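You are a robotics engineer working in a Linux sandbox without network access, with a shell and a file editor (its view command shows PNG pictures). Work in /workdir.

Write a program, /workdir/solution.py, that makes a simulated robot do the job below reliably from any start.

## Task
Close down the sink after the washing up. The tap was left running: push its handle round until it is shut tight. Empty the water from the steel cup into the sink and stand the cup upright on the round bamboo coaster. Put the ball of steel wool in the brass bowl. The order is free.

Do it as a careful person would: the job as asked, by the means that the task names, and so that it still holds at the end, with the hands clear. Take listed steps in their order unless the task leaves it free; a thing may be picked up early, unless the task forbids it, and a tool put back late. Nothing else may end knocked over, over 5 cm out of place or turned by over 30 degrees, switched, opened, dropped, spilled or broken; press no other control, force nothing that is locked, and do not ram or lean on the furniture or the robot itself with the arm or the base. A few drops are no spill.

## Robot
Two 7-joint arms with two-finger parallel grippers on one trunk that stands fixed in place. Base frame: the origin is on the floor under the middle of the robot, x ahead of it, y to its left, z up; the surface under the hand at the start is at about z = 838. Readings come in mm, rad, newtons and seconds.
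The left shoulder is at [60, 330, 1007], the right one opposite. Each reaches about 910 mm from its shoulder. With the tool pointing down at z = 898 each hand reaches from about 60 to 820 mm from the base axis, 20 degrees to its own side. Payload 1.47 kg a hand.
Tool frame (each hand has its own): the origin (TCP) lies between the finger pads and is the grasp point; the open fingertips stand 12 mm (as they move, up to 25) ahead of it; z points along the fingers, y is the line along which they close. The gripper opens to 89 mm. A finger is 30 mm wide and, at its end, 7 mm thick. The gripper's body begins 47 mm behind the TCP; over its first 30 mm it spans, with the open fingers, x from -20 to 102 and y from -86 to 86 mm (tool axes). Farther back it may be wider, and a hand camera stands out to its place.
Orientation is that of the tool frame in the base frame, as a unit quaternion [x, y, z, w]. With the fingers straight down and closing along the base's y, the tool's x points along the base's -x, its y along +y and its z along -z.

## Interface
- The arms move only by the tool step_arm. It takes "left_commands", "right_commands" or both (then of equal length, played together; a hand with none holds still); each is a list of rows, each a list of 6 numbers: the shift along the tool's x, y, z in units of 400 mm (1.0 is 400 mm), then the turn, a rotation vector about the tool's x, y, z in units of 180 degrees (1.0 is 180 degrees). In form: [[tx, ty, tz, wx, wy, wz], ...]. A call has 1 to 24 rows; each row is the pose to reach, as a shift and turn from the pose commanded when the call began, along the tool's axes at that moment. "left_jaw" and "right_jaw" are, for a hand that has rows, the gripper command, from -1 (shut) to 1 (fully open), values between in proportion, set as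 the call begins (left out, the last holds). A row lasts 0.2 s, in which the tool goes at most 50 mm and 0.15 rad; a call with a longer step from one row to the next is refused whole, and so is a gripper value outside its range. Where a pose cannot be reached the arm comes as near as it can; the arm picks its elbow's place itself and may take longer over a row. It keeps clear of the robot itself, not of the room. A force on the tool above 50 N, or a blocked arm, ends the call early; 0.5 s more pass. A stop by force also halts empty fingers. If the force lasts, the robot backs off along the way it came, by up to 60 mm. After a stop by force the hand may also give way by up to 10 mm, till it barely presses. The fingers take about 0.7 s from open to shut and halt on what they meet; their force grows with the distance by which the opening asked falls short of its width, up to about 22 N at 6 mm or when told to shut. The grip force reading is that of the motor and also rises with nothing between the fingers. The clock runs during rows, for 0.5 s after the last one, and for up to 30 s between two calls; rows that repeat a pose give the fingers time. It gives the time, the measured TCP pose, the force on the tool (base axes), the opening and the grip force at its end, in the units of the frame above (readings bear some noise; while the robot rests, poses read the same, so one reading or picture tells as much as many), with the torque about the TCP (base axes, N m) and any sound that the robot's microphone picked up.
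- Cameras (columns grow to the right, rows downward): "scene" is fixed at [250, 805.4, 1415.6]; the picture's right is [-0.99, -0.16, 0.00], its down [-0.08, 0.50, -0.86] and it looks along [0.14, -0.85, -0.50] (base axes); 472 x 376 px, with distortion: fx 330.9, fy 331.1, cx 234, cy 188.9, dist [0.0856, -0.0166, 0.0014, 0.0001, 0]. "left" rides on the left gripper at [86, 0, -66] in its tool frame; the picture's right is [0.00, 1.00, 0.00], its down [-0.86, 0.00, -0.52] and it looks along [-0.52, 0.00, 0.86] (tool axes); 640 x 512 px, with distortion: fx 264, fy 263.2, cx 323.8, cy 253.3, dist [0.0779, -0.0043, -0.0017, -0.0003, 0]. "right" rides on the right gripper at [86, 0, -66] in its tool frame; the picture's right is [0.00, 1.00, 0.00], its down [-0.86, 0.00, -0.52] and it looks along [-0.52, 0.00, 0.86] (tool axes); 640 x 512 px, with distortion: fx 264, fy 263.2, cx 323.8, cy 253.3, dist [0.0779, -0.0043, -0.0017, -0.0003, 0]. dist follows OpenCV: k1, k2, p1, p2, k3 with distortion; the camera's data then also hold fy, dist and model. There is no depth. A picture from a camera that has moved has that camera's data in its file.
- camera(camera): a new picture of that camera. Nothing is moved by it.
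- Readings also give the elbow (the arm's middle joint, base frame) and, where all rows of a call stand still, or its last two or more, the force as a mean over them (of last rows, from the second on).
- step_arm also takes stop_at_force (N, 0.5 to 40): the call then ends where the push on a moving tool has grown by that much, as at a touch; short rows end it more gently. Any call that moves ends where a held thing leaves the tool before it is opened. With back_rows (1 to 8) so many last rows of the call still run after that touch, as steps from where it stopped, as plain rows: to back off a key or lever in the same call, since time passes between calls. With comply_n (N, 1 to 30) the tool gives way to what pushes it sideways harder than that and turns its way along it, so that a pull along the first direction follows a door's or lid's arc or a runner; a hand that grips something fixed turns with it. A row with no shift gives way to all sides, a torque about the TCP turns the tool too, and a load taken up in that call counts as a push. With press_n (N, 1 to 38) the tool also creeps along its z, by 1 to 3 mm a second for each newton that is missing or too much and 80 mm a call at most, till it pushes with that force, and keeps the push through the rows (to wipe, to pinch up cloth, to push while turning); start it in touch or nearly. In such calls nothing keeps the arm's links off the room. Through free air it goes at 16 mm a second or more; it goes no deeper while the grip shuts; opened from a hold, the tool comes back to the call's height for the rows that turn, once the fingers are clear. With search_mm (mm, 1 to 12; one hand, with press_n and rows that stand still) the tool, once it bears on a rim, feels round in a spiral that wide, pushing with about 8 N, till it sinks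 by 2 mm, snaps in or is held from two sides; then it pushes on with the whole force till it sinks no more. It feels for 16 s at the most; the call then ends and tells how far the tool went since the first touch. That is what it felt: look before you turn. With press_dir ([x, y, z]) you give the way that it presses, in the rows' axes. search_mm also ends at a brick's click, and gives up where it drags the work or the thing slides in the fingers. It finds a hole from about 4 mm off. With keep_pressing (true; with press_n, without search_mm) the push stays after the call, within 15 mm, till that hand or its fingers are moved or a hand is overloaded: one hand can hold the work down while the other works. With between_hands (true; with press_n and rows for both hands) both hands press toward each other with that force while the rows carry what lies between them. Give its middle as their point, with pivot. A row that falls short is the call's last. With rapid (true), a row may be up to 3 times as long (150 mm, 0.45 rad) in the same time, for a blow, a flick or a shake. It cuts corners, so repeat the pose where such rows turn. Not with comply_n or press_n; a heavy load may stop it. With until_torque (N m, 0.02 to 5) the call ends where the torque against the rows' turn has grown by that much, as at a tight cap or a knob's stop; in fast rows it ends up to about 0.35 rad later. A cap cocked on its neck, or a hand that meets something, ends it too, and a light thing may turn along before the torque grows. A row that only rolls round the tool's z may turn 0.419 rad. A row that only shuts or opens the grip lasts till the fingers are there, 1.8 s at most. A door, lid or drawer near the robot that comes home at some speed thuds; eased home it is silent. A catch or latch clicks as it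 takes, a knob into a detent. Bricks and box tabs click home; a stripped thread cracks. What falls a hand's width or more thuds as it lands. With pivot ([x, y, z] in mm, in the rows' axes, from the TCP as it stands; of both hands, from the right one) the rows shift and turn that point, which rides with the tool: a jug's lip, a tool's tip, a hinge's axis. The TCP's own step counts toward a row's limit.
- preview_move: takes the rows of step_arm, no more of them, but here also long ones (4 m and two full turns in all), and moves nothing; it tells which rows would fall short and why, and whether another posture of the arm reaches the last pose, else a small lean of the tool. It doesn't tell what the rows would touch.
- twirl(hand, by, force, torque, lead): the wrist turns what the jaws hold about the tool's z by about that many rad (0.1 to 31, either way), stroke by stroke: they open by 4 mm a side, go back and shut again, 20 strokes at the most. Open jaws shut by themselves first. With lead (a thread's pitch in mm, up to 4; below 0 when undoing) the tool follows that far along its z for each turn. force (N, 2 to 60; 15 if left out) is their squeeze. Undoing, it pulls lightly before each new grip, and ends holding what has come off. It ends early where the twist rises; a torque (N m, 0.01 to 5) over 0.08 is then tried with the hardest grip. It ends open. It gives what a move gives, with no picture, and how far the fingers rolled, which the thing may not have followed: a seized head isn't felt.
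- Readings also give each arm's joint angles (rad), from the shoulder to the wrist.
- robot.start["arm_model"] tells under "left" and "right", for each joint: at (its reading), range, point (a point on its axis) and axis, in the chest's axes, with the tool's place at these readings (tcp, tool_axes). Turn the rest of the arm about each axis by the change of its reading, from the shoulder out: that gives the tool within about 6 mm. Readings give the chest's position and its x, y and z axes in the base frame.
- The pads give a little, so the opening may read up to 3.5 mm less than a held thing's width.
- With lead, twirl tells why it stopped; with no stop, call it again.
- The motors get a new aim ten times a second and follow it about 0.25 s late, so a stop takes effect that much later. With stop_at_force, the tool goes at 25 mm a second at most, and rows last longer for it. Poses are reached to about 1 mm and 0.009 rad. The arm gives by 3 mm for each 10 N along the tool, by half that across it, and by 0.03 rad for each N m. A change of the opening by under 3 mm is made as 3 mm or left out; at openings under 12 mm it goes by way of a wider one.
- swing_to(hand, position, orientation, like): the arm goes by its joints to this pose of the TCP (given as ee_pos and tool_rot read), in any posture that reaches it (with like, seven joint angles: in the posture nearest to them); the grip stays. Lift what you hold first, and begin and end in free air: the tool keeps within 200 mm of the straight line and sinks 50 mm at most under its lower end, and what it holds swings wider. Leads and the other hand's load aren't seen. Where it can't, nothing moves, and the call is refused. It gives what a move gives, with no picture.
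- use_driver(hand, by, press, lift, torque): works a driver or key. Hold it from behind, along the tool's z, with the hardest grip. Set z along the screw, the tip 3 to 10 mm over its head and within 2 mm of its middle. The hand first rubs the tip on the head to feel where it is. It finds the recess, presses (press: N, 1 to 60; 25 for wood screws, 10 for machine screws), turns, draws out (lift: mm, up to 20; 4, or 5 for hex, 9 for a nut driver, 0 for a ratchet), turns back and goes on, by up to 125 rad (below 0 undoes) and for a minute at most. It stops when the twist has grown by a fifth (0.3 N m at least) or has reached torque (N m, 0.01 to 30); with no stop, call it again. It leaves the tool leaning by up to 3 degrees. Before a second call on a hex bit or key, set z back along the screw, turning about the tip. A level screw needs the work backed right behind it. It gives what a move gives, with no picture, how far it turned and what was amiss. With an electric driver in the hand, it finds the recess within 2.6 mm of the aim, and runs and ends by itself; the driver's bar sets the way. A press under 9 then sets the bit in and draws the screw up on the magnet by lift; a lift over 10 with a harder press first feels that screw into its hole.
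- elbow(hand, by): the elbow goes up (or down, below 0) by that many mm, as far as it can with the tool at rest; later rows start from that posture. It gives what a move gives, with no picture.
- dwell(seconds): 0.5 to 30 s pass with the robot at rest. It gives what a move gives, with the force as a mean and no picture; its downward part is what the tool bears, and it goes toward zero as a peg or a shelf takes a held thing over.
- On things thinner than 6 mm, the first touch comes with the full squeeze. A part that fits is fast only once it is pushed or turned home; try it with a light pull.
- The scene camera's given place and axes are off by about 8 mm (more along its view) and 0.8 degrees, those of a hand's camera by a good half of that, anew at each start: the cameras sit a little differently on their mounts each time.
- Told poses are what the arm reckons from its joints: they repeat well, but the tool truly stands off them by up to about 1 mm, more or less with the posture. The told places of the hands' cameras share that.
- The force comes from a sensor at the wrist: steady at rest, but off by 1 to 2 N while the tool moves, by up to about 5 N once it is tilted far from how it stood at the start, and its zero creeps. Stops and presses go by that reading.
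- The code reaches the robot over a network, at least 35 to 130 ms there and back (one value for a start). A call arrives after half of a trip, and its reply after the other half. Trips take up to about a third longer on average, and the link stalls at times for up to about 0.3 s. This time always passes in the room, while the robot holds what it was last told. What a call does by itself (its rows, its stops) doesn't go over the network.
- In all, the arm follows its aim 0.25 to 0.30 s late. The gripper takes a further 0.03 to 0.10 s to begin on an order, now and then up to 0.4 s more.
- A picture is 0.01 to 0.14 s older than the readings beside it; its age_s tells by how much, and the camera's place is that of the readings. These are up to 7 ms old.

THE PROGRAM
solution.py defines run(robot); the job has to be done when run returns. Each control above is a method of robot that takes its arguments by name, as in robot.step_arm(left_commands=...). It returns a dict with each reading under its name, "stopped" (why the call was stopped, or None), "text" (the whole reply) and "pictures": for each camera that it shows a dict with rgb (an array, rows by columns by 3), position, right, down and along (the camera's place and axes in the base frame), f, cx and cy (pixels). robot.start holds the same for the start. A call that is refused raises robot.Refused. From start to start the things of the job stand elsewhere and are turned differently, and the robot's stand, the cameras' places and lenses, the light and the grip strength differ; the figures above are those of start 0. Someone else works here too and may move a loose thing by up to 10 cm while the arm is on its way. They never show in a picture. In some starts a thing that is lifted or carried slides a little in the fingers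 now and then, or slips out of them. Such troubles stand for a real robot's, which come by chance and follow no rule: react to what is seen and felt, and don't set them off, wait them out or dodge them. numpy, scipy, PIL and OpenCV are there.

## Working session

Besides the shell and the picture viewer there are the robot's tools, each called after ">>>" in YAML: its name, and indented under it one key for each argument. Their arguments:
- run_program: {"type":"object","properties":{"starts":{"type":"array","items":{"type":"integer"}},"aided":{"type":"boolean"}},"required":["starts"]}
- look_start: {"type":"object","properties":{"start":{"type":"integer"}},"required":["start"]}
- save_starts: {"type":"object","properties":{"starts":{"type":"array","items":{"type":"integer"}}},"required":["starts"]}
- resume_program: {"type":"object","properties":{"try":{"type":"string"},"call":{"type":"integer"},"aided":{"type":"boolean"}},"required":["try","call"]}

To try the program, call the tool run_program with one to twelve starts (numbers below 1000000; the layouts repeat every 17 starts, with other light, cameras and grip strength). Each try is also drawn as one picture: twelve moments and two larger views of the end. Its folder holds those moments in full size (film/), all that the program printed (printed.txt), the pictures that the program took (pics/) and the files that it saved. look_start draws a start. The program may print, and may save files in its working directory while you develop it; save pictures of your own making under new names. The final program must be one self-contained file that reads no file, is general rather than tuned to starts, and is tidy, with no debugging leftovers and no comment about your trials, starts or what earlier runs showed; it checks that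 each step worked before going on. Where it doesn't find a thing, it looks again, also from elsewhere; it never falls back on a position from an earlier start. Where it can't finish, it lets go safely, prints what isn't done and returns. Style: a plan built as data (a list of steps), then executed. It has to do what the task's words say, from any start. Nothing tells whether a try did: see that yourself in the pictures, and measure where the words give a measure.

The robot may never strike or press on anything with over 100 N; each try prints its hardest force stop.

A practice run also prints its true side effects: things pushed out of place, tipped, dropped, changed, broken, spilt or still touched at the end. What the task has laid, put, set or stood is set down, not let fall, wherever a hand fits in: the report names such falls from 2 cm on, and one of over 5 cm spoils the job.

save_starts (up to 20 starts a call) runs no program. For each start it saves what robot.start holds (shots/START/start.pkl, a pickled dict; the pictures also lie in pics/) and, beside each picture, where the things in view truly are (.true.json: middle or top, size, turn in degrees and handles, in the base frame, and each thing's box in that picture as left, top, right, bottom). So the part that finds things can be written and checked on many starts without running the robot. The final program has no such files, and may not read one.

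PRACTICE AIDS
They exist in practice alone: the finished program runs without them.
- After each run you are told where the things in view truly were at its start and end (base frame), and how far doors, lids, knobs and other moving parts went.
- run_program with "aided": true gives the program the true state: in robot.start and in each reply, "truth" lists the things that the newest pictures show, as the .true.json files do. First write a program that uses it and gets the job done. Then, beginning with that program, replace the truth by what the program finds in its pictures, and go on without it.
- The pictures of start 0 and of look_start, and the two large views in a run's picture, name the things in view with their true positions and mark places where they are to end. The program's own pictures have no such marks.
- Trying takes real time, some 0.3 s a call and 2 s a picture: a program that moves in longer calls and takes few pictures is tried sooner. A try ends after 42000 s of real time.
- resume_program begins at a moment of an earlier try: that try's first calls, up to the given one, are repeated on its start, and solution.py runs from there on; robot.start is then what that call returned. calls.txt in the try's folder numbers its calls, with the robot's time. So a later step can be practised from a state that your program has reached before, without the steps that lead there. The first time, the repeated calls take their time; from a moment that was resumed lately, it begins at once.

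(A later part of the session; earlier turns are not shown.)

```bash
cd /workdir && sed -n 330,900p dev/main.py
```

```text
    def rot(self):
        return Rotation.from_quat(self.read("tool_rot")).as_matrix()

    @property
    def angles(self):
        """Yaw, lean and tilt; the yaw counts on through full turns, as the last joint does."""
        angles = Rotation.from_matrix(self.rot @ FINGERS_DOWN).as_euler("ZYX", degrees=True) * [1, -1, -1]
        return self.aim + (angles - self.aim + 180) % 360 - 180

    @property
    def width(self):
        return float(self.read("grip_width"))

    def bearing(self, point):
        return np.degrees(np.arctan2(point[1] - self.shoulder[1], point[0] - self.shoulder[0]))

    def reaches(self, tcp, angles):
        along = attitude(angles)[:, 2]
        arm = tcp - 247 * along - self.shoulder
        return np.hypot(arm @ along, np.linalg.norm(np.cross(arm, along)) - 76) < 625

    def within_reach(self, tcp, angles):
        """The place tcp, drawn toward the shoulder as far as is needed to reach it."""
        tcp = np.array(tcp, float)
        while not self.reaches(tcp, angles) and apart(tcp, self.shoulder) > 300:
            tcp[:2] += (self.shoulder - tcp)[:2] / apart(tcp, self.shoulder)
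        return tcp

    def send(self, rows, opening=None, **options):
        if opening is not None:
            options[f"{self.side}_jaw"] = 2 * opening / OPEN - 1
        options[f"{self.side}_commands"] = np.array(rows, float).tolist()
        self.readings = self.robot.step_arm(**options)
        return self.readings["stopped"]

    def follow(self, path, step=45, turn=0.13, opening=None, touch=None):
        """Goes along path(0..1) -> (tcp, angles). With touch, stops at that force and tells whether it did."""
        shares = np.linspace(0, 1, 41)
        poses = [(tcp, attitude(angles)) for tcp, angles in map(path, shares)]
        lengths = [max(np.linalg.norm(q - p) / step, Rotation.from_matrix(a.T @ b).magnitude() / turn, 1e-6)
                   for (p, a), (q, b) in zip(poses, poses[1:])]
        rows_up_to = np.cumsum([0] + lengths)
        calls = int(np.ceil(rows_up_to[-1] / 20))
        count = int(np.ceil(rows_up_to[-1] / calls)) + 2
        pace = np.minimum(3, np.minimum(np.arange(1, count + 1), np.arange(count, 0, -1)))
        guard = {} if touch is None else {"stop_at_force": touch}
        for call in range(calls):
            reached = (call + np.cumsum(pace) / pace.sum()) * rows_up_to[-1] / calls
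            way = [path(share) for share in np.interp(reached, rows_up_to, shares)]
            origin, axes = self.pos, self.rot
            rows = [[*(tcp - origin) @ axes / 400, *Rotation.from_matrix(axes.T @ attitude(angles)).as_rotvec() / np.pi]
                    for tcp, angles in way]
            stopped = self.send(rows, opening, **guard)
            self.goal, self.aim = way[-1]
            if stopped or np.linalg.norm(self.goal - self.pos) > 15:
                self.goal, self.aim = self.pos, self.angles
                if stopped and touch:
                    return True
                raise Trouble(f"the {self.side} hand did not get to its goal ({stopped or 'out of reach'})")
        return False

    def move(self, tcp, angles=None, **options):
        start, turned = self.pos, self.angles
        tcp, angles = np.array(tcp, float), np.array(self.aim if angles is None else angles, float)
        return self.follow(lambda u: (start + u * (tcp - start), turned + u * (angles - turned)), **options)

    def to_height(self, z, **options):
        return self.move([*self.goal[:2], z], **options)

    def touch_down(self, expected, lowest, force):
        """Sinks until what is held rests on something; a touch well above the expected height is felt for again."""
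        while self.to_height(lowest, step=3, touch=force):
            if self.pos[2] < expected + 6 or force > 4:
                return True
            force += 1.5
        return False

    def grip(self, opening):
        self.send(np.zeros((4, 6)), opening)

    def weigh(self):
        self.readings = self.robot.dwell(seconds=0.8)
        return -self.read("contact_force")[2]

    def view(self, reply):
        return View(reply["pictures"][self.side], self.pos, self.rot, self.width, self.mount)

    def look(self):
        return self.view(self.robot.camera(camera=self.side))


# ---------------------------------------------------------------- the job

# Places for the left hand to look over the counter: TCP from the sink's middle, yaw from the arm's bearing, lean.
LOOKOUTS = [((-110, 520, 1120), 55, -18), ((-110, 330, 1110), 150, -15), ((-140, 440, 1110), 32, -8),
            ((-130, 620, 1110), 100, -10), ((-60, 450, 1130), 200, -25), ((-160, 300, 1130), 45, -8)]

# Places for the right hand to look at the tap: TCP from the top of the stem, yaw, lean.
TAP_LOOKOUTS = [((-85, -15, 65), 190, -50), ((-130, -100, 5), 215, -55), ((-130, 40, 35), 170, -55),
                ((-150, -40, 70), 195, -45), ((-110, -60, 45), 205, -55)]

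# How the left hand comes at a thing: the tool's `point` goes to its middle at its level plus `rise`. Before that
# the hand looks from the height `hover`, drawn `back` so that what it holds does not hide the thing.
Stance = namedtuple("Stance", "thing point rise hover back opening leans")
LEANS = (0, -10, 10, -20, 20, -30, 30)
AT_CUP = Stance(CUP, np.array([0, 40.5, -19.0]), 0, 1030, 0, 36, (0,))
AT_COASTER = Stance(COASTER, AT_CUP.point, CUP_HEIGHT, 1000, 70, 30, (0,))
AT_WOOL = Stance(WOOL, np.array([0, 0, 14.0]), 0, 1000, 0, OPEN, LEANS)
AT_BOWL = Stance(BOWL, AT_WOOL.point, -10, 1000, 40, 60, LEANS)

# Something to keep clear of: a rectangle, widened by a radius, between two heights.
Block = namedtuple("Block", "low high radius bottom top")


class Job:
    """What is known of the kitchen, and the actions and checks that the plan is made of."""

    def __init__(self, robot):
        self.left, self.right = Hand(robot, "left"), Hand(robot, "right")
        self.first_views = {hand: hand.view(robot.start) for hand in (self.left, self.right)}
        self.sink = self.tint = self.tap = self.handle = None
        self.crockery, self.places = [], {}
        self.held = self.load = self.taken_at = self.rim = None
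        self.tap_force, self.tap_is_tight, self.cup_is_empty = 20, False, False

    # Finding things

    def counter(self, z, step, right_end=COUNTER_RIGHT):
        """A level grid over the counter, and which of its points lie over free worktop."""
        grid = level_grid(self.sink[:2] + [COUNTER_FRONT - 60, right_end - 60],
                          self.sink[:2] + [WALL + 60, COUNTER_LEFT + 60], z, step)
        x, y, _ = np.moveaxis(grid - self.sink, -1, 0)
        free = (COUNTER_FRONT < x) & (x < WALL) & (right_end < y) & (y < COUNTER_LEFT)
        free &= (abs(x) > SINK[0] - 10) | (abs(y) > SINK[1] - 10)
        for block in self.crockery:
            free &= ~((block.low < grid[..., :2]) & (grid[..., :2] < block.high)).all(-1)
        return grid, free

    def find_sink(self):
        grid = level_grid((0, -900), (1100, 700), COUNTER + 2, 5)
        views, start = list(self.first_views.values()), self.left.pos
        for shift in ((60, -100, 0), (100, 100, 0), None):
            score, place = max((best_match([view], sink_signs, grid) for view in views), key=lambda match: match[0])
            if score > 0.62:
                self.sink = place * [1, 1, 0]
                return
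            if shift:
                self.left.move(start + shift)
                views = [self.left.look()]
        raise Trouble("the sink was not found")

    def find_crockery(self, views):
        """Takes note of the blue soap box and washing-up tub, which stand against the wall."""
        grid = level_grid(self.sink[:2] + [COUNTER_FRONT, SINK[1]], self.sink[:2] + [WALL, COUNTER_LEFT], COUNTER + 78, 4)
        flats = [Flat(view, grid, self.tint) for view in views]
        seen = sum(flat.free.astype(int) for flat in flats)
        blue = sum((flat.free & (flat.warm < -0.5)).astype(int) for flat in flats) > 0.6 * seen
        self.crockery = []
        for j, i, across, deep, area in cv2.connectedComponentsWithStats(np.uint8(blue))[2][1:]:
            if area > 80:
                goes_on = np.mean(seen[i:i + deep, j + across - 1:j + across + 3] == 0) > 0.4
                far_corner = (self.sink[0] + WALL, grid[i, -1 if goes_on else j + across - 1, 1])
                self.crockery.append(Block(grid[i, j, :2], np.array(far_corner), 0, 0, COUNTER + 114))

    def look(self):
        """A picture from the left hand, less what it holds."""
        view = self.left.look()
        if self.held:
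            view.hide(self.left.pos + self.load @ self.left.rot.T)
        return view

    def look_from(self, lookout):
        offset, yaw, lean = lookout
        tcp = self.sink + offset
        self.travel(tcp, [self.left.bearing(tcp) + yaw, 0 if self.held else lean, 0])
        return self.look()

    def find(self, thing, views):
        """Where the views show the thing, or None."""
        matches = []
        for level in thing.levels:
            grid, free = self.counter(level, 1.5, SINK[1] - 100)
            matches.append(best_match(views, thing.signs, grid, self.tint, free))
        score, place = max(matches, key=lambda match: match[0])
        return place if score > thing.sure else None

    def take_stock(self, views):
        """Notes the places of the things that the views show, and tells which these are."""
        found = {thing: self.find(thing, views) for thing in THINGS if thing is not self.held}
        found = {thing: place for thing, place in found.items() if place is not None}
        self.places.update(found)
        return found

    def search(self, thing):
        """Looks for the thing from here, then from one lookout after another."""
        for lookout in [None] + LOOKOUTS:
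            place = self.find(thing, [self.look_from(lookout) if lookout else self.look()])
            if place is not None:
                return place
        raise Trouble(f"the {thing.name} was not found")

    def survey(self):
        views = [self.look_from(lookout) for lookout in LOOKOUTS[:3]]
        grid, free = self.counter(COUNTER, 1.5)
        self.left.mount = calibrate(views + [self.first_views[self.left]], grid, free)
        flats = [Flat(view, grid) for view in views]
        free &= (grid[..., 0] < self.sink[0]) & (grid[..., 1] > self.sink[1])
        self.tint = np.median(np.hstack([np.array([flat.warm, flat.green])[:, flat.free & free] for flat in flats]), 1)
        grid = level_grid(self.sink[:2] - SINK - 80, self.sink[:2] + SINK + 80, COUNTER + 2, 2)
        near = np.linalg.norm(grid[..., :2] - self.sink[:2], axis=-1) < 30
        self.sink = best_match(views, sink_signs, grid, allowed=near)[1] * [1, 1, 0]
        self.find_crockery(views)
        self.take_stock(views)

    def is_surveyed(self):
        return self.tint is not None

    # Getting about with the left hand

    def clearance(self, points, tcp, angles, but=None):
        """The least distance of the tool's points from the wall, the window, the tap and what is on the counter."""
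        x, y, _ = self.sink
        blocks = self.crockery + [
            Block((x + WALL, -2000), (2000, 2000), 0, 0, 2000),
            Block((x + WALL - 45, -2000), (2000, 2000), 0, COUNTER + 245, 2000),
            Block((x + TAP[0] - 105, y - 15), (2000, y + 15), 0, TAP[2] - 90, TAP[2])]
        blocks += [Block(place[:2], place[:2], thing.radius, 0, thing.top)
                   for thing, place in self.places.items() if thing is not but]
        points = tcp + points @ attitude(angles).T
        least = np.inf
        for low, high, radius, bottom, top in blocks:
            beyond = np.maximum(low - points[:, :2], points[:, :2] - high)
            aside = np.linalg.norm(np.maximum(beyond, 0), axis=1) + np.minimum(beyond.max(1), 0) - radius
            above = np.maximum(bottom - points[:, 2], points[:, 2] - top)
            least = min(least, np.where((aside > 0) & (above > 0), np.hypot(aside, above), np.maximum(aside, above)).min())
        return least

    def travel(self, tcp, angles):
        """Goes to tcp, or above it: as high as the hand and its load need to pass over what is in between."""
        hand = self.left
        points = np.vstack([gripper_points(hand.width)] + ([self.load] if self.held else []))
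        ways = []
        for z in np.arange(tcp[2], max(tcp[2], 1070) + 1, 10):
            goal = hand.within_reach([*tcp[:2], z], angles)
            for start in (hand.pos, hand.within_reach([*hand.pos[:2], max(hand.pos[2], min(z, 1070))], hand.angles)):
                poses = np.linspace([*start, *hand.angles], [*goal, *angles], 20)
                ways.append((min(30, *(self.clearance(points, pose[:3], pose[3:]) for pose in poses)), start, goal))
        _, start, goal = max(ways, key=lambda way: way[0])
        pace = {"step": 28, "turn": 0.1} if self.held else {}
        if start[2] > hand.pos[2]:
            hand.move(start, **pace)
        hand.move(goal, angles, **pace)

    def tcp_for(self, stance, angles):
        return self.places[stance.thing] + stance.rise * Z - attitude(angles) @ stance.point

    def hover_for(self, stance, angles):
        return np.append((self.tcp_for(stance, angles) - stance.back * attitude(angles)[:, 0])[:2], stance.hover)

    def angles_for(self, stance):
        """The yaw and lean within reach that leave the most room round the gripper, for the least turning."""
        hand, points = self.left, gripper_points(stance.opening)
        choices = []
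        for lean in stance.leans:
            for yaw in hand.bearing(self.places[stance.thing]) + np.arange(25, 336, 10):
                angles = np.array([yaw, lean, 0])
                tcp, hover = self.tcp_for(stance, angles), self.hover_for(stance, angles)
                if all(hand.reaches(pose, angles) for pose in (tcp, tcp + 140 * Z, hover + 20 * Z)):
                    room = min(25, *(self.clearance(points, pose, angles, stance.thing) for pose in (tcp, hover)))
                    choices.append((room - 0.3 * abs(lean) - 0.03 * abs(yaw - hand.angles[0]), angles))
        if not choices:
            raise Trouble(f"the {stance.thing.name} is out of reach")
        return max(choices, key=lambda choice: choice[0])[1]

    def line_up(self, stance):
        """Hovers by the thing until it is seen where it was thought to be; gives the pose in which to meet it."""
        thing = stance.thing
        for _ in range(6):
            if thing not in self.places:
                self.places[thing] = self.search(thing)
            expected, angles = self.places[thing], self.angles_for(stance)
            self.travel(self.hover_for(stance, angles), angles)
            if thing not in self.take_stock([self.look()]):
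                del self.places[thing]
            elif apart(self.places[thing], expected) < 20 and abs(self.angles_for(stance) - angles).max() < 35:
                return self.tcp_for(stance, angles), angles
        raise Trouble(f"the {thing.name} was not where it had been seen")

    def close_in(self, stance, gap, tolerance):
        """Comes to a gap above the pose for the thing, and makes sure with a last look that it is still there."""
        hand = self.left
        for _ in range(4):
            tcp, angles = self.line_up(stance)
            self.travel([*tcp[:2], hand.pos[2]], angles)
            hand.move(tcp + gap * Z, angles, step=25, opening=None if self.held else stance.opening)
            place = self.find(stance.thing._replace(levels=(self.places[stance.thing][2],)), [self.look()])
            if place is not None and apart(place, self.places[stance.thing]) < tolerance:
                return tcp, angles
            hand.to_height(stance.hover)
        raise Trouble(f"the {stance.thing.name} did not stay in its place")

    def take(self, stance, gap, tolerance, load):
        hand = self.left
        tcp, angles = self.close_in(stance, gap, tolerance)
        if hand.move(tcp, angles, step=5, touch=4) and hand.pos[2] > tcp[2] + 4:
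            raise Trouble(f"the hand met something on its way down to the {stance.thing.name}")
        hand.grip(0)
        self.held, self.load, self.taken_at = stance.thing, load, (tcp, angles)
        del self.places[stance.thing]
        self.check_grip()
        hand.to_height(stance.hover - 20, step=15)
        self.check_grip()

    def is_holding(self):
        low, high = (1.5, 15) if self.held is CUP else (15, 72)
        return self.held is not None and low < self.left.width < high

    def check_grip(self):
        if not self.is_holding():
            raise Trouble(f"the {self.held.name} is not in the grip")

    def release(self, openings):
        """Opens in stages, rising to the height given with each, and ends with the hand clear above."""
        for z, opening in openings:
            if z > self.left.pos[2] + 1:
                self.left.to_height(z, step=10)
            self.left.grip(opening)
        self.held = None
        self.left.to_height(self.left.pos[2] + 60, step=20)
        self.left.to_height(1030, opening=OPEN)

    # The tap

    def look_at_tap(self, lookout):
        offset, yaw, lean = lookout
        self.right.move(self.tap + offset, [yaw, lean, 0], opening=OPEN)
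        return self.right.look()

    def read_tap(self, views):
        """Notes the tap's place and its handle's angle, with further views if these do not show them."""
        while not (found := find_tap(views, self.tap)):
            if len(views) == len(TAP_LOOKOUTS):
                raise Trouble("the tap's handle was not found")
            views = views + [self.look_at_tap(TAP_LOOKOUTS[len(views)])]
        self.tap, self.handle = found

    def go_to_tap(self):
        if self.handle is not None:
            return
        hand, self.tap = self.right, self.sink + TAP
        over_sink = []
        for offset, angles in (((-130, -50, 1130), (110 if hand.angles[0] < 180 else 250, -10, 0)),
                               ((-120, -100, 1120), (180, -31, 0))):
            hand.move(self.sink + offset, angles)
            over_sink.append(hand.look())
        views = [self.look_at_tap(lookout) for lookout in TAP_LOOKOUTS[2::-1]]
        hand.mount = calibrate(views + over_sink + [self.first_views[hand]], *self.counter(COUNTER, 1.5))
        self.read_tap(views)

    def pushing_pose(self, angle, back=0):
        """The shut fingers against the handle at this angle; below zero they press on in a straight line."""
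        turned = max(angle, 0)
        angles = np.array([208 + 0.21 * turned, -55, 0])
        tip = self.tap + Rotation.from_euler("z", turned, degrees=True).apply([-27, -13 + 0.7 * (turned - angle), -3])
        return tip - (24 + back) * attitude(angles)[:, 2], angles

    def push_handle(self):
        """One unbroken stroke up to the stop, since a tap that is nearly shut sprays."""
        hand, start = self.right, self.handle + 22
        hand.move(*self.pushing_pose(start, 70), opening=0)
        if hand.move(*self.pushing_pose(start), step=6, touch=6):
            self.handle = None
            raise Trouble("the fingers met something on their way to the handle")
        self.tap_is_tight = hand.follow(lambda u: self.pushing_pose(start - u * (start + 35)), step=6, touch=self.tap_force)
        self.tap_force = min(self.tap_force + 10, 38)
        clear = hand.pos - 10 * Y
        hand.move(clear, hand.angles, step=10)
        hand.move(clear - 80 * hand.rot[:, 2])
        self.read_tap([self.look_at_tap(lookout) for lookout in TAP_LOOKOUTS[:2]])

    def tap_is_shut(self):
        return self.tap_is_tight and self.handle is not None and self.handle < 5

    def park_right(self):
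        if self.right.angles[1] < -40:
            self.right.move(self.right.pos - 30 * self.right.rot[:, 2], self.right.angles)
        self.right.move([330, self.sink[1] - 290, 1180], [180, 0, 0], opening=OPEN)

    # The cup

    def take_cup(self):
        self.rim = AT_CUP.point
        self.take(AT_CUP, 52, 6, cup_body(self.rim, Z))

    def see_cup_in_hand(self):
        """Measures where the cup hangs, as it may have slid in the fingers."""
        self.check_grip()
        hand, view = self.left, self.left.look()
        usual, matches = hand.pos + hand.rot @ AT_CUP.point, []
        for slid in np.arange(-6, 38, 1.5):
            grid = level_grid(usual - 62, usual + 62, usual[2] - slid, 1.2)
            pinched = (abs((grid - usual) @ hand.rot[:, :2]) < (10, 2)).all(-1)
            matches.append(best_match([view], cup_signs, grid, self.tint, pinched))
        score, rim = max(matches, key=lambda match: match[0])
        if score > 0.3:
            self.rim = (rim - hand.pos) @ hand.rot
            self.load = cup_body(self.rim, Z)

    def pouring_pose(self, tilt):
        """The cup tilted with its lip over the basin, as low as its foot and the wrist allow."""
        angles, lip = np.array([30, 0, tilt]), self.rim + CUP.radius * Y
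        cos, sin = np.cos(np.radians(tilt)), np.sin(np.radians(tilt))
        foot_clear = COUNTER + 72 + CUP_HEIGHT * cos - 42 * min(1, tilt / 45)
        wrist_clear = COUNTER + 127 - (247 + lip[2]) * cos - 8 * sin
        spot = np.append(self.sink[:2] + POURING_SPOT, max(foot_clear, wrist_clear))
        return self.left.within_reach(spot - attitude(angles) @ lip, angles), angles

    def empty_cup(self):
        """Pours until the cup has become lighter, or else twice."""
        if self.cup_is_empty:
            return
        hand = self.left
        self.see_cup_in_hand()
        self.travel(*self.pouring_pose(0))
        self.see_cup_in_hand()
        hand.move(*self.pouring_pose(0), step=20)
        full = hand.weigh()
        for _ in range(2):
            try:
                hand.follow(lambda u: self.pouring_pose(50 * u), step=20, turn=0.06)
                hand.follow(lambda u: self.pouring_pose(50 + 55 * u), step=15, turn=0.045)
                hand.robot.dwell(seconds=2)
            finally:
                tilt = max(hand.angles[2], 0)
                hand.move(*self.pouring_pose(tilt), step=15)
                hand.follow(lambda u: self.pouring_pose(tilt * (1 - u)), step=35)
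            self.check_grip()
            if hand.weigh() < full - 0.25:
                break
        self.cup_is_empty = True

    def set_cup_on_coaster(self):
        hand = self.left
        self.see_cup_in_hand()
        _, angles = self.line_up(AT_COASTER._replace(point=self.rim))
        self.see_cup_in_hand()
        tcp = self.tcp_for(AT_COASTER._replace(point=self.rim), angles)
        self.travel([*tcp[:2], hand.pos[2]], angles)
        hand.move(tcp + 30 * Z, angles, step=20)
        if not hand.touch_down(tcp[2], tcp[2] - 15, 2) or hand.pos[2] > tcp[2] + 22:
            raise Trouble("the cup did not come to rest on the coaster")
        self.release([(0, 30)])

    def cup_is_on_coaster(self, views=None):
        """The emptied cup stands upright where the coaster was, and no coaster shows anywhere else."""
        if not self.cup_is_empty or COASTER not in self.places:
            return False
        views = views or [self.look()]
        cup = self.find(CUP, views)
        self.places[CUP] = self.search(CUP) if cup is None else cup
        for view in views:
            view.hide(cup_body(self.places[CUP], -Z))
        coaster = self.find(COASTER, views)
        if coaster is not None:
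            self.places[COASTER] = coaster
        return apart(self.places[CUP], self.places[COASTER]) < 10

    # The steel wool

    def take_wool(self):
        self.take(AT_WOOL, 50, 12, np.vstack([circle(z * Z, radius) for z, radius in ((0, 30), (20, 38), (45, 30))]))

    def set_wool_in_bowl(self):
        """Lowers it to the bottom, then opens no wider than the bowl has room for."""
        hand = self.left
        tcp, _ = self.close_in(AT_BOWL, 52, 8)
        self.check_grip()
        hand.touch_down(tcp[2] + 6, tcp[2] - 10, 1.5)
        if hand.pos[2] > tcp[2] + 30:
            raise Trouble("the steel wool did not go down into the bowl")
        self.release([(tcp[2] + 10, 58), (tcp[2] + 24, 75)])

    def wool_is_in_bowl(self, views=None):
        views = views or [self.look()]
        places = {}
        for thing in (BOWL, WOOL._replace(levels=(COUNTER + 34,))):
            place = self.find(thing, views)
            places[thing.name] = self.search(thing) if place is None else place
        self.places[BOWL] = places[BOWL.name]
        return apart(*places.values()) < 24

    # Ending

    def let_go(self):
        """Sets down what the left hand still holds where it was taken from, and draws the hand clear."""
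        hand = self.left
        if self.is_holding():
            tcp, angles = self.taken_at
            if hand.pos[2] < 1000:
                hand.to_height(1000, step=15)
            self.travel([*tcp[:2], 1000], angles)
            hand.touch_down(tcp[2], tcp[2] - 12, 2)
            self.release([(0, 30 if self.held is CUP else OPEN)])
        else:
            self.held = None
            hand.grip(min(OPEN, hand.width + 25))
            hand.to_height(max(hand.pos[2], 1030), step=20)
            hand.grip(OPEN)

    def review(self):
        """Fresh views of the whole counter, which leave the left hand high above it."""
        return [self.look_from(lookout) for lookout in LOOKOUTS[:3]]


# A step's actions run in order and its check says whether they worked; `tidy` frees the hand whatever came of them.
Step = namedtuple("Step", "name actions check tidy vital reviewed")

PLAN = [
    Step("look over the sink and the counter", [Job.find_sink, Job.survey], Job.is_surveyed, [], True, False),
    Step("shut the tap", [Job.go_to_tap, Job.push_handle], Job.tap_is_shut, [Job.park_right], False, False),
    Step("empty the cup and stand it on the coaster", [Job.take_cup, Job.empty_cup, Job.set_cup_on_coaster],
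         Job.cup_is_on_coaster, [], False, True),
    Step("put the steel wool in the bowl", [Job.take_wool, Job.set_wool_in_bowl], Job.wool_is_in_bowl, [], False, True),
]
TRIES = 4


def run(robot):
    job = Job(robot)

    def attempt(action, *arguments):
        """What the action gives, or False after trouble."""
        try:
            result = action(job, *arguments)
            return True if result is None else result
        except (Trouble, robot.Refused) as trouble:
            print(f"Trouble: {trouble}.")
            return False

    def carry_out(step):
        for _ in range(TRIES):
            if all(attempt(action) for action in step.actions) and attempt(step.check):
                done = True
                break
            attempt(Job.let_go)
        else:
            done = False
        for action in step.tidy:
            attempt(action)
        return done

    done = {}
    for step in PLAN:
        done[step.name] = carry_out(step)
        if step.vital and not done[step.name]:
            break
    else:
        for last in (False, False, True):
            views = attempt(Job.review) or None
            undone = [step for step in PLAN if step.reviewed and done[step.name] and not attempt(step.check, views)]
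            for step in undone:
                done[step.name] = not last and carry_out(step)
            if not undone:
                break
    left_over = [step.name for step in PLAN if not done.get(step.name)]
    print("Not done: " + "; ".join(left_over) + "." if left_over else "All done.")
```

```bash
cd /workdir && cat dev/hook.py && head -c 5000 runs/010_start45/log.txt
```

```text
# ---- development logging
import pickle as _pk, time as _tm
np.set_printoptions(precision=1, suppress=True, linewidth=200)
_META=[]; _LOG=open('log.txt','w',buffering=1)
def _log(*a): print(*a,file=_LOG)
def _wrap(cls,name,after):
    f=getattr(cls,name)
    def g(self,*a,**k):
        r=f(self,*a,**k); after(self,r,*a,**k); return r
    setattr(cls,name,g)
def _sent(h,r,rows,opening=None,**k):
    _log(f"{h.readings['t']:.1f}",h.side[0],len(rows),h.pos,h.angles,'w',h.width,'F',h.read('contact_force'),'' if opening is None else f'jaw {opening}',k.get('stop_at_force',''),(r or '')[:40],
         [l for l in h.readings['text'].split('\n') if not l.startswith(('t:','left_','right_','chest','left joints','right joints')) and 'as much as was asked' not in l] or '')
_wrap(Hand,'send',_sent)
def _viewed(h,r,reply):
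    _META.append(dict(side=h.side,pos=h.pos,rot=h.rot,width=h.width,mount=h.mount,t=h.readings['t'],tag='')); _pk.dump(_META,open('meta.pkl','wb')); _log('   picture',len(_META)-1)
    if reply.get('truth'): _log('     truth',{t['name'].split()[-1]:(t['centre'],t.get('tilt')) for t in reply['truth'] if t['name'].split()[-1] in('cup','coaster','bowl','scourer')})
_wrap(Hand,'view',_viewed)
_wrap(Hand,'weigh',lambda h,r:_log('   weigh',round(r,2)))
_wrap(Job,'see_cup_in_hand',lambda j,r:_log('   rim',j.rim,_last[0]))
_wrap(Job,'read_tap',lambda j,r,v:_log('   tap',j.tap,j.handle,'mount',j.right.mount))
_wrap(Job,'find_crockery',lambda j,r,v:_log('   sink',j.sink,'tint',j.tint*10,'mount',j.left.mount,[(b.low-j.sink[:2],b.high-j.sink[:2]) for b in j.crockery]))
_wrap(Job,'angles_for',lambda j,r,s:_log('   angles',s.thing.name,r,'room',round(j.clearance(gripper_points(s.opening),j.tcp_for(s,r),r,s.thing))))
_last=[0]; _all=[]; _bm=best_match
def best_match(*a,**k):
    r=_bm(*a,**k); _all.append(r); _last[0]=round(float(max(x[0] for x in _all[-31:] if abs(x[1][2]-r[1][2])<50)),2); return r
def _found(j,r,thing,views):
    s,p=max(_all[-len(thing.levels):],key=lambda m:m[0]); _log('     find',thing.name,len(views),f'{s:.2f}',p,'' if r is not None else 'NO'); _all.clear()
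_wrap(Job,'find',_found)
   picture 0
   picture 1
2.8 l 10 [ 450.1  315.4 1119.8] [ 52.6 -18.1  -0.1] w 88.8 F [ 0.3  0.  -0.1]    
   picture 2
5.9 l 12 [ 450.3  125.2 1110.2] [122.6 -15.1  -0. ] w 88.8 F [0.3 0.3 0. ]    
   picture 3
10.0 l 17 [ 420.5  234.8 1110. ] [16.9 -8.2 -0.1] w 88.8 F [ 0.2 -0.2 -0.1]    
   picture 4
   sink [ 562. -205.    0.] tint [2.6 0.4] mount [-0.8 -0.7  3.3 -0.4 -0.  -0.2] [(array([-21., 518.]), array([238., 858.])), (array([115., 290.]), array([238., 426.]))]
     find steel cup 3 0.81 [352.5 106.  943. ] 
     find bamboo coaster 3 0.94 [477. 271. 844.] 
     find brass bowl 3 0.90 [487.5 398.5 884. ] 
     find steel wool 3 0.53 [679.5 284.5 862. ] NO
15.9 r 17 [ 431.9 -255.2 1129.8] [109.9 -10.1  -0. ] w 88.8 F [ 0.  -0.3  0. ]    
   picture 5
19.0 r 12 [ 442.4 -304.3 1119.5] [179.9 -30.9   0.3] w 88.8 F [-0.1  0.1  0. ]    
   picture 6
21.2 r 8 [ 622.4 -165.2 1076.2] [170.5 -55.   -0.3] w 88.8 F [-0.3 -0.3  0. ] jaw 89.0   
   picture 7
24.1 r 9 [ 621.4 -305.8 1044.6] [215.  -55.2  -0. ] w 88.8 F [-0.1 -0.2 -0.1] jaw 89.0   
   picture 8
26.1 r 6 [ 667.1 -219.5 1104.5] [189.7 -50.    0. ] w 88.8 F [-0.3 -0.3 -0.4] jaw 89.0   
   picture 9
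   tap [ 746.5 -205.  1041.5] 59.0 mount [ 1.9 -0.   2.9  0.3 -0.  -0.1]
29.5 r 7 [ 700.7 -288.  1092.6] [225.3 -55.1  -0. ] w 0.0 F [-0.3 -0.4 -0.2] jaw 0   
33.3 r 14 [ 739.5 -250.1 1055.3] [225.  -55.1   0.1] w 0.0 F [-0.2  0.   0.5]  6 stopped in row 14 (right hand): the forc 
34.7 l 4 [ 420.5  234.5 1110.1] [16.9 -8.2 -0.1] w 88.8 F [ 0.1 -0.2 -0.3] jaw 89.0   
35.9 l 3 [ 419.6  235.3 1110.4] [17.  -8.1 -0.2] w 88.8 F [ 0.1 -0.3 -0.1]    
37.3 l 4 [ 419.6  235.3 1110.3] [16.9 -8.2 -0.1] w 88.8 F [ 0.2 -0.2 -0.2] jaw 89.0   
39.9 r 10 [ 431.7 -254.1 1129.3] [250.   -9.9  -0.2] w 0.0 F [ 0.1 -0.2 -0.1]    
   picture 10
42.9 r 12 [ 442.  -304.9 1120.5] [179.8 -30.9  -0.2] w 0.0 F [-0.1 -0.1 -0.1]    
   picture 11
45.2 r 8 [ 621.9 -163.8 1075. ] [169.9 -55.    0.2] w 88.8 F [0.  0.1 0. ] jaw 89.0   
   picture 12
47.9 r 9 [ 621.4 -305.  1044.6] [215.2 -54.9  -0.3] w 88.8 F [-0.2  0.   0.1] jaw 89.0   
   picture 13
49.7 r 6 [ 667.9 -220.4 1104.7] [189.7 -49.8   0.5] w 88.8 F [-0.2 -0.2 -0.1] jaw 89.0   
   picture 14
   tap [ 748.5 -205.5 1040. ] 33.0 mount [ 2.9 -0.6  2.7  0.2 -0.1 -0.2]
52.8 r 7 [ 682.8 -283.9 1091.4] [219.5 -55.2  -0.1] w 0.0 F [-0.2  0.2  0.2] jaw 0   
56.6 r 14 [ 729.5 -248.4 1050.9] [219.8 -54.9  -0.2] w 0.0 F [-0.4  0.3 -0.1]  6  
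59.7 r 12 [ 704.  -229.1 1051.2] [208.1 -54.9  -0.9] w 0.0 F [-0.4 -1.5  1.2]  20 stopped in row 11 (right hand): the forc 
61.2 r 4 [ 703.7 -237.4 1051. ] [207.8 -54.6   0.1] w 0.0 F [-0.2 -0.1  0. ]    
62.5 r 4 [ 646.2 -270.9 1097.2] [208.2 -55.3  -0.9] w 0.0 F [ 0.1 -0.3 -0.4]    
64.1 r 5 [ 663.7 -220.4 1104.1] [189.9 -49.7  -0.2] w 88.8 F [-0.1  0.2 -0.1] jaw 89.0   
   picture 15
66.1 r 6 [ 618.7 -305.3 1044.7] [215.3 -55.3   0. ] w 88.8 F [-0.3 -0.2  0. ] jaw 89.0   
   picture 16
   tap [ 749.  -204.5 1039.5] -2.0 mount [ 2.9 -0.6  2.7  0.2 -0.1 -0.2]
67.6 r 3 [ 598.3 -318.9 1062.1] [215.4 -55.1  -0.1] w 88.8 F [-0.3  0.1  0.3]    
70.4 r 11 [ 329.5 -495.7 1179.7] [180.   -0.1   0. ] w 88.8 F [-0.1 -0.2 -0.1] jaw 89.0   
   angles steel cup [17.6  0.   0. ] room 174
72.6 l 7 [ 365.2   67.3 1029.7] [17.5 -0.1  0.1] w 88.8 F [ 0.1 -0.1 -0.1]    
   picture 17
     find steel cup 1 0.71 [352.5 106.  943. ] 
     find bamboo coaster 1 0.51 [507. 478. 844.] NO
     find brass bowl 1 0.45 [675.  131.5 884. ] NO
     find steel wool 1 0.41 [649.5 268.  862. ] NO
   angles steel cup [17.6  0.   0. ] room 174
74.3 l 3 [ 365.    67.1 1029.5] [17.6  0.3 -0.2] w 88.8 F [ 0.5 -0.2 -0.4]    
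75.9 l 5 [364.6  67.9 976. ] [17.6 -0.2 -0. ] w 36.1 F [ 0.  -0.3 -0.2] jaw 36   
   picture 18
     find steel cup 1 0.63 [351. 106. 943.] 
79.3 l 13 [364.8  67.3 923.9] [17.5 -0.2  0.1] w 36.1 F [ 0.   0.  -0.3]  4  
81.1 l 4 [364.9  67.3 923.9] [17.6  0.2 -0.3] w 7.1 F [ 0.3 -0.6 -0.2] jaw 0   
83.2 l 8 [ 364.    68.1 1010.5] [17.5 -0.1  0.7] w 7.1 F [ 0.  -0.4 -2.5]    
   picture 19
   rim [  1.   40.  -17.5] 0.38
86.7 l 12 [ 512.4 -143.5  996.3] [29.7 -0.  -0.4] w 7.1 F [ 0.1 -0.3 -1.9]    
   picture 20
   rim [  1.1  40.2 -17.5] 0.38
88.2 l 3 [ 512.4 -142.   997.2] [30.3  0.  -0.1] w 7.1 F [ 0.3 -0.5 -2.5]    
   weigh 2.4
93.6 l 17 [ 546.1 -172.6  988.8] [30.2  0.  49.8] w 7.1 F [ 0.4 -0.1 -2.3]    
96.8 l 13 [ 530.8 -144.5  985.8] [29.7  0.1 77.5] w 7.1 F [ 0.4  0.  -2.2]    
100.0 l 13 [ 510.2 -110.1 1102.2] [ 30.2   0.  105.2] w 7.1 F [ 0.1  0.4 -1.9]    
103.8 l 3 [ 510.3 -109.9 1103.3] [ 30.2   0.  105.2] w 7.1 F [ 0.3  0.4 -1.9]    
107.8 l 17 [ 512.3 -142.3  998.1] [29.5  0.  -0.1] w 7.1 F [ 0.  -0.4 -1.7]    
   weigh 1.5
   picture 21
   rim [  1.1  40.2 -17.5] 0.38
   angles bamboo coaster [26.9  0.   0. ] room 60
111.1 l 5 [ 487.  -116.7 1069. ] [30.1  0.   0. ] w 7.1 F [ 0.1 -0.3 -1.8]    
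114.9 l 16 [ 557.8  268.4 1070.6] [27.1  0.2 -0.2] w 7.1 F [ 0.2 -0.4 -1.2]    
   picture 22
     find bamboo 
```

```bash
cd /workdir && ls runs/010_start41 && cat runs/010_start41/printed.txt && cut -c1-200 runs/010_start41/log.txt
```

```text
calls.txt
film
film.png
log.txt
meta.pkl
pics
printed.txt
solution.py
Trouble: the fingers met something on their way to the handle.
Trouble: the left hand did not get to its goal (stopped in row 6 (left hand): the held thing left the tool; the commanded pose is now the measured one).
All done.
   picture 0
   picture 1
2.5 l 9 [ 550.5  210.3 1119.9] [ 41.1 -17.8   0.1] w 88.8 F [ 0.   0.1 -0.3]    
   picture 2
5.8 l 13 [ 550.1   19.6 1110.9] [117.9 -15.2  -0.3] w 88.8 F [0.2 0.2 0.1]    
   picture 3
9.9 l 17 [ 519.6  129.9 1110.2] [ 8.9 -7.9 -0.2] w 88.8 F [0.  0.  0.1]    
   picture 4
   sink [ 662. -304.    0.] tint [1.9 0.3] mount [ 2.2  0.3 -6.3 -0.1  0.5  0.4] [(array([-37., 526.]), array([238., 858.])), (array([111., 290.]), array([238., 426.]))]
     find steel cup 3 0.75 [463.   7. 943.] 
     find bamboo coaster 3 0.99 [515.5 301.  844. ] 
     find brass bowl 3 0.96 [578.5 155.5 884. ] 
     find steel wool 3 0.82 [643.   29.5 862. ] 
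15.9 r 17 [ 532.6 -354.2 1129.9] [250. -10.   0.] w 88.8 F [-0.2 -0.1  0.1]    
   picture 5
19.0 r 12 [ 541.1 -403.8 1120.5] [179.8 -31.1   0.2] w 88.8 F [0.1 0.  0. ]    
   picture 6
21.3 r 8 [ 723.  -263.5 1074.7] [169.9 -54.9   0.1] w 88.8 F [0.1 0.1 0.1] jaw 89.0   
   picture 7
24.0 r 9 [ 721.5 -404.2 1045.6] [215.  -55.2  -0.2] w 88.8 F [ 0.  -0.2 -0.3] jaw 89.0   
   picture 8
25.9 r 6 [ 767.2 -319.  1104.5] [190.6 -50.   -0.3] w 88.8 F [-0.2  0.2 -0.1] jaw 89.0   
   picture 9
   tap [ 848.5 -306.  1040. ] 58.0 mount [ 3.4 -0.4 -2.4  0.1  0.1 -0.3]
29.2 r 7 [ 801.3 -388.2 1090.6] [224.3 -55.1   0.5] w 0.0 F [ 0.3  0.4 -0.1] jaw 0   
33.1 r 14 [ 840.7 -352.4 1053. ] [224.9 -54.9  -0.3] w 0.0 F [ 1.3 -0.3 -0.1]  6 stopped in row 14 (right hand): the forc 
34.5 l 4 [ 519.9  130.2 1110. ] [ 8.4 -7.9 -0.2] w 88.8 F [ 0.  -0.2  0. ] jaw 89.0   
35.7 l 3 [ 519.9  130.2 1110. ] [ 8.4 -7.9 -0.2] w 88.8 F [-0.1 -0.3  0. ]    
37.1 l 4 [ 519.9  130.2 1110. ] [ 8.4 -7.9 -0.2] w 88.8 F [-0.1 -0.3  0. ] jaw 89.0   
39.7 r 10 [ 531.4 -354.6 1130.4] [249.9 -10.1  -0.2] w 0.0 F [ 0.4 -0.1  0. ]    
   picture 10
42.8 r 12 [ 542.3 -403.2 1120.4] [180.3 -30.6  -0.1] w 0.0 F [0.3 0.2 0.3]    
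   picture 11
45.1 r 8 [ 721.9 -264.  1074.2] [170.1 -54.9  -0.4] w 88.8 F [-0.2 -0.5 -0.1] jaw 89.0   
   picture 12
47.6 r 9 [ 722.8 -404.5 1045.2] [215.1 -55.2   0.2] w 88.8 F [0.2 0.1 0. ] jaw 89.0   
   picture 13
49.8 r 6 [ 767.  -318.3 1105.8] [190.  -50.2  -0. ] w 88.8 F [0.3 0.  0.1] jaw 89.0   
   picture 14
   tap [ 849.  -306.5 1041.5] 35.0 mount [ 4.   0.5 -2.2  0.2  0.  -0.1]
52.9 r 7 [ 785.7 -385.5 1092.3] [220.1 -54.7  -0.2] w 0.0 F [ 0.   0.  -0.1] jaw 0   
56.6 r 14 [ 830.4 -349.8 1051.4] [220.1 -55.1  -0.2] w 0.0 F [-0.4  0.1  0. ]  6  
60.1 r 12 [ 803.3 -330.5 1055.7] [207.  -55.   -1.3] w 0.0 F [ 0.1 -0.1 -0.2]  20 stopped in row 12 (right hand): the forc 
61.5 r 4 [ 803.1 -339.6 1055.3] [206.9 -55.   -1.1] w 0.0 F [-0.1  0.1  0.1]    
62.9 r 4 [ 744.2 -368.5 1101. ] [206.9 -55.   -1.1] w 0.0 F [ 0.  -0.1 -0.5]    
64.5 r 5 [ 765.  -322.2 1107.3] [189.9 -50.2  -0.1] w 88.8 F [ 0.1 -0.1 -0.3] jaw 89.0   
   picture 15
66.4 r 6 [ 718.1 -406.7 1046.8] [215.3 -54.8  -0.3] w 88.8 F [ 0.   0.2 -0.2] jaw 89.0   
   picture 16
   tap [ 848.  -308.  1042.5] -2.0 mount [ 4.   0.5 -2.2  0.2  0.  -0.1]
67.9 r 3 [ 698.1 -420.8 1063.6] [215.1 -54.7  -0.2] w 88.8 F [ 0.1  0.  -0.2]    
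70.9 r 12 [ 331.1 -595.1 1179.4] [180.2  -0.    0.2] w 88.8 F [0.5 0.4 0. ] jaw 89.0   
   angles steel cup [6.3 0.  0. ] room 136
73.1 l 7 [ 467.1  -33.2 1030. ] [ 6.2 -0.1 -0.1] w 88.8 F [ 0.1 -0.3  0.4]    
   picture 17
     find steel cup 1 0.66 [461.5   7.  943. ] 
     find bamboo coaster 1 0.95 [515.5 302.5 844. ] 
     find brass bowl 1 0.69 [578.5 158.5 884. ] 
     find steel wool 1 0.64 [649.  31. 862.] 
   angles steel cup [6.2 0.  0. ] room 142
74.8 l 3 [ 466.   -34.  1030.3] [6.3 0.1 0.2] w 88.8 F [-0.2  0.   0. ]    
76.5 l 5 [465.7 -33.1 976. ] [ 6.3 -0.1 -0.1] w 36.0 F [ 0.  -0.2  0. ] jaw 36   
   picture 18
     find steel cup 1 0.57 [461.5   7.  943. ] 
79.8 l 13 [465.8 -33.2 924.2] [ 6.3 -0.1 -0.1] w 36.0 F [-0.2 -0.3  0.1]  4  
81.6 l 4 [465.6 -33.2 924.2] [ 6.3 -0.1 -0. ] w 6.9 F [-0.5  0.   0.5] jaw 0   
83.8 l 8 [ 466.4  -32.5 1010.3] [ 6.3 -0.   0.3] w 6.9 F [ 0.1 -0.3 -1.9]    
   picture 19
   rim [  0.6  42.2 -17.5] 0.56
86.2 l 7 [ 513.3 -140.6  997. ] [29.7  0.4 -0. ] w 6.3 F [ 0.1 -0.3 -1.6]    
   picture 20
   rim [  4.4  39.3 -19. ] 0.52
87.7 l 3 [ 516.9 -139.3  995.6] [30.1  0.3  0.1] w 6.3 F [-0.2 -0.2 -1.9]    
   weigh 1.8
93.5 l 17 [ 650.3 -270.1  986.1] [30.1 -0.3 49.8] w 6.3 F [-0.1 -0.3 -1.6]    
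96.7 l 13 [ 634.4 -243.4  984.9] [30.2 -0.  77.6] w 6.3 F [ 0.4  0.2 -0.9]    
99.9 l 13 [ 613.7 -209.6 1101.6] [ 29.9   0.2 104.6] w 6.3 F [ 0.1  0.1 -0.6]    
103.7 l 3 [ 614.7 -209.2 1100.3] [ 29.9  -0.2 105.1] w 6.3 F [ 0.2  0.2 -0.4]    
107.8 l 17 [ 515.5 -138.9  996.3] [30.1 -0.1 -0.3] w 6.3 F [ 0.  -0.4 -1.3]    
   weigh 1.0
   picture 21
   rim [  1.5  41.8 -19. ] 0.54
   angles bamboo coaster [31.5  0.   0. ] room 49
114.0 l 19 [ 597.7  304.3 1071. ] [31.4 -0.3 -0.5] w 6.3 F [-0.4 -0.5 -1.1]    
   picture 22
     find bamboo coaster 1 1.02 [515.5 299.5 844. ] 
     find brass bowl 1 0.94 [578.5 155.5 884. ] 
     find steel wool 1 0.75 [640.  43. 862.] 
   angles bamboo coaster [31.2  0.   0. ] room 49
   picture 23
   rim [  2.1  40.9 -19. ] 0.52
116.3 l 5 [ 539.2  265.1 1070.4] [31.4  0.3  0.1] w 6.3 F [ 0.  -0.5 -1.2]    
118.5 l 8 [538.9 265.2 960. ] [31.7  0.2  0.3] w 6.0 F [ 0.  -0.3 -1. ]    
121.6 l 17 [539.  266.4 931.5] [31.7  0.2  0.3] w 6.0 F [ 0.  -0.5 -1.2]  2 stopped in row 12 (left hand): the force 
123.4 l 4 [538.4 265.6 931.9] [31.7  0.1 -0.1] w 30.0 F [ 0.  -0.4  0. ] jaw 30   
125.2 l 6 [539.6 266.3 991.7] [31.7  0.2  0.4] w 30.0 F [ 0.  -0.3  0. ]    
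126.4 l 3 [ 539.3  267.5 1030.5] [31.7 -0.3  0.5] w 88.8 F [-0.2 -0.4  0.1] jaw 89.0   
   picture 24
     find steel cup 1 0.60 [517. 298. 949.] 
     find bamboo coaster 1 0.41 [590.5 161.5 844. ] NO
   angles steel wool [ 78.7 -10.    0. ] room 31
129.4 l 9 [640.7  44.8 999. ] [78.5 -9.7  0.1] w 88.8 F [ 0.3 -0.4  0. ]    
   picture 25
     find steel cup 1 0.34 [719.5 101.5 949. ] NO
     find bamboo coaster 1 0.46 [583.  173.5 844. ] NO
     find brass bowl 1 0.79 [578.5 151.  884. ] 
     find steel wool 1 0.91 [643.   29.5 862. ] 
   angles steel wool [ 77.7 -10.    0. ] room 39
131.3 l 3 [643.4  32.3 998.7] [ 78.9 -10.1  -0.3] w 88.8 F [ 0.  -0.2  0.2]    
132.9 l 5 [643.2  31.7 925.9] [ 78.9 -10.    0.2] w 88.8 F [-0.2 -0.2  0.2] jaw 89.0   
   picture 26
     find steel wool 1 0.89 [644.5  31.  862. ] 
136.2 l 13 [643.7  31.8 875.6] [78.4 -9.9  0.2] w 88.8 F [ 0.1 -0.3  0. ]  4  
138.1 l 4 [644.2  32.1 877.5] [ 78.5 -10.1  -0.2] w 48.9 F [-0.3 -0.6  4.5] jaw 0   
139.7 l 9 [643.2  32.3 937.5] [78.4 -9.9  0.1] w 0.0 F [ 0.2 -0.2 -0.3]   stopped in row 6 (left hand): the held t ['stopped in row 6 (left hand): the held thing left the tool; the commanded pose is n
141.5 l 4 [643.6  32.1 937.6] [78.5 -9.8  0.3] w 24.9 F [-0.1 -0.3  0. ] jaw 25.0   
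143.5 l 7 [ 643.1   32.7 1029.8] [78.5 -9.8  0.3] w 24.9 F [-0.2 -0.2  0. ]    
145.5 l 4 [ 643.1   32.5 1029.9] [78.5 -9.8  0.3] w 88.8 F [ 0.  -0.4  0. ] jaw 89.0   
   picture 27
     find steel wool 1 0.89 [640.  31. 862.] 
   angles steel wool [ 77.7 -10.    0. ] room 37
147.1 l 3 [640.4  32.8 999.9] [77.7 -9.7 -0.4] w 88.8 F [-0.1 -0.3  0.2]    
   picture 28
     find steel cup 1 0.43 [784.  -60.5 943. ] NO
     find bamboo coaster 1 0.46 [572.5 223.  844. ] NO
     find brass bowl 1 0.75 [580. 151. 884.] 
     find steel wool 1 0.91 [640.  31. 862.] 
   angles steel wool [ 77.7 -10.    0. ] room 37
148.9 l 3 [ 640.    34.  1000.1] [ 77.7 -10.1  -0.1] w 88.8 F [-0.4 -0.4  0. ]    
150.5 l 5 [640.8  32.9 926. ] [ 77.6 -10.1  -0. ] w 88.8 F [-0.1 -0.2  0.4] jaw 89.0   
   picture 29
     find steel wool 1 0.88 [641.5  32.5 862. ] 
153.9 l 13 [640.9  33.4 875.2] [ 77.7 -10.1  -0.1] w 88.8 F [-0.1 -0.2  0. ]  4  
155.7 l 4 [641.3  33.8 877.2] [ 77.7 -10.1   0.3] w 50.1 F [0.2 0.6 4.3] jaw 0   
158.1 l 9 [640.6  32.8 978.4] [ 77.9 -10.2  -0.1] w 41.7 F [-0.1 -0.3 -0.3]    
   angles brass bowl [76.  0.  0.] room 34
160.7 l 9 [ 589.5  190.  1030.4] [76.  -0.  -0.2] w 41.7 F [-0.1 -0.4 -0.2]    
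   picture 30
     find steel cup 1 0.74 [515.5 298.  949. ] 
     find bamboo coaster 1 0.40 [560.5 170.5 844. ] NO
     find brass bowl 1 0.95 [578.5 154.  884. ] 
   angles brass bowl [76.3  0.   0. ] room 32
162.8 l 4 [ 578.3  153.1 1029.9] [76.   0.4  0.2] w 41.7 F [-0.1 -0.2 -0.2]    
164.6 l 6 [578.2 154.1 940.5] [76.1 -0.2  0.1] w 41.7 F [-0.1 -0.4 -0.2]    
   picture 31
     find brass bowl 1 0.97 [578.5 154.  884. ] 
168.0 l 13 [578.2 154.3 909.3] [76.1 -0.3  0. ] w 41.7 F [ 0.  -0.2 -0.2]  1.5  
170.7 l 13 [579.3 154.3 888.3] [76.1  0.4 -0.1] w 41.7 F [ 0.  -0.4  0.3]  1.5 stopped in row 11 (left hand): the force 
171.9 l 3 [578.8 154.1 897.7] [76.1  0.4  0. ] w 41.7 F [-0.1 -0.2 -0.4]    
173.7 l 4 [578.9 154.1 897.9] [75.6  0.4  0. ] w 57.6 F [ 0.1 -0.4  0.3] jaw 58   
175.1 l 4 [578.8 154.5 911.9] [76.   0.4  0. ] w 57.6 F [-0.2 -0.4 -0.3]    
176.7 l 4 [578.8 154.2 912. ] [76.   0.4  0. ] w 74.4 F [-0.1 -0.4 -0.2] jaw 75   
178.5 l 6 [579.9 154.8 971.6] [76.6  0.3 -0.5] w 74.4 F [-0.2 -0.6 -0.1]    
179.9 l 4 [ 579.  154. 1030.] [76.   0.3 -0.4] w 88.5 F [-0.4 -0.5 -0.3] jaw 89.0   
   picture 32
     find brass bowl 1 0.85 [577. 154. 884.] 
     find steel wool 1 0.75 [580.  158.5 872. ] 
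182.4 l 8 [ 551.6  215.9 1119.8] [ 41.8 -17.7   0.5] w 88.5 F [ 0.  -0.4 -0.1]    
   picture 33
185.7 l 13 [ 551.9   25.8 1109.7] [118.2 -14.8  -0.1] w 88.5 F [ 0.2 -0.2  0. ]    
   picture 34
189.8 l 17 [ 522.1  136.7 1109.9] [ 9.1 -8.1  0.1] w 88.5 F [-0.3 -0.6  0.1]    
   picture 35
     find steel cup 3 0.68 [517.  299.5 949. ] 
     find bamboo coaster 3 0.38 [520. 292. 844.] NO
     find brass bowl 3 0.82 [578.5 155.5 884. ] 
     find steel wool 3 0.72 [580. 160. 872.] 
```

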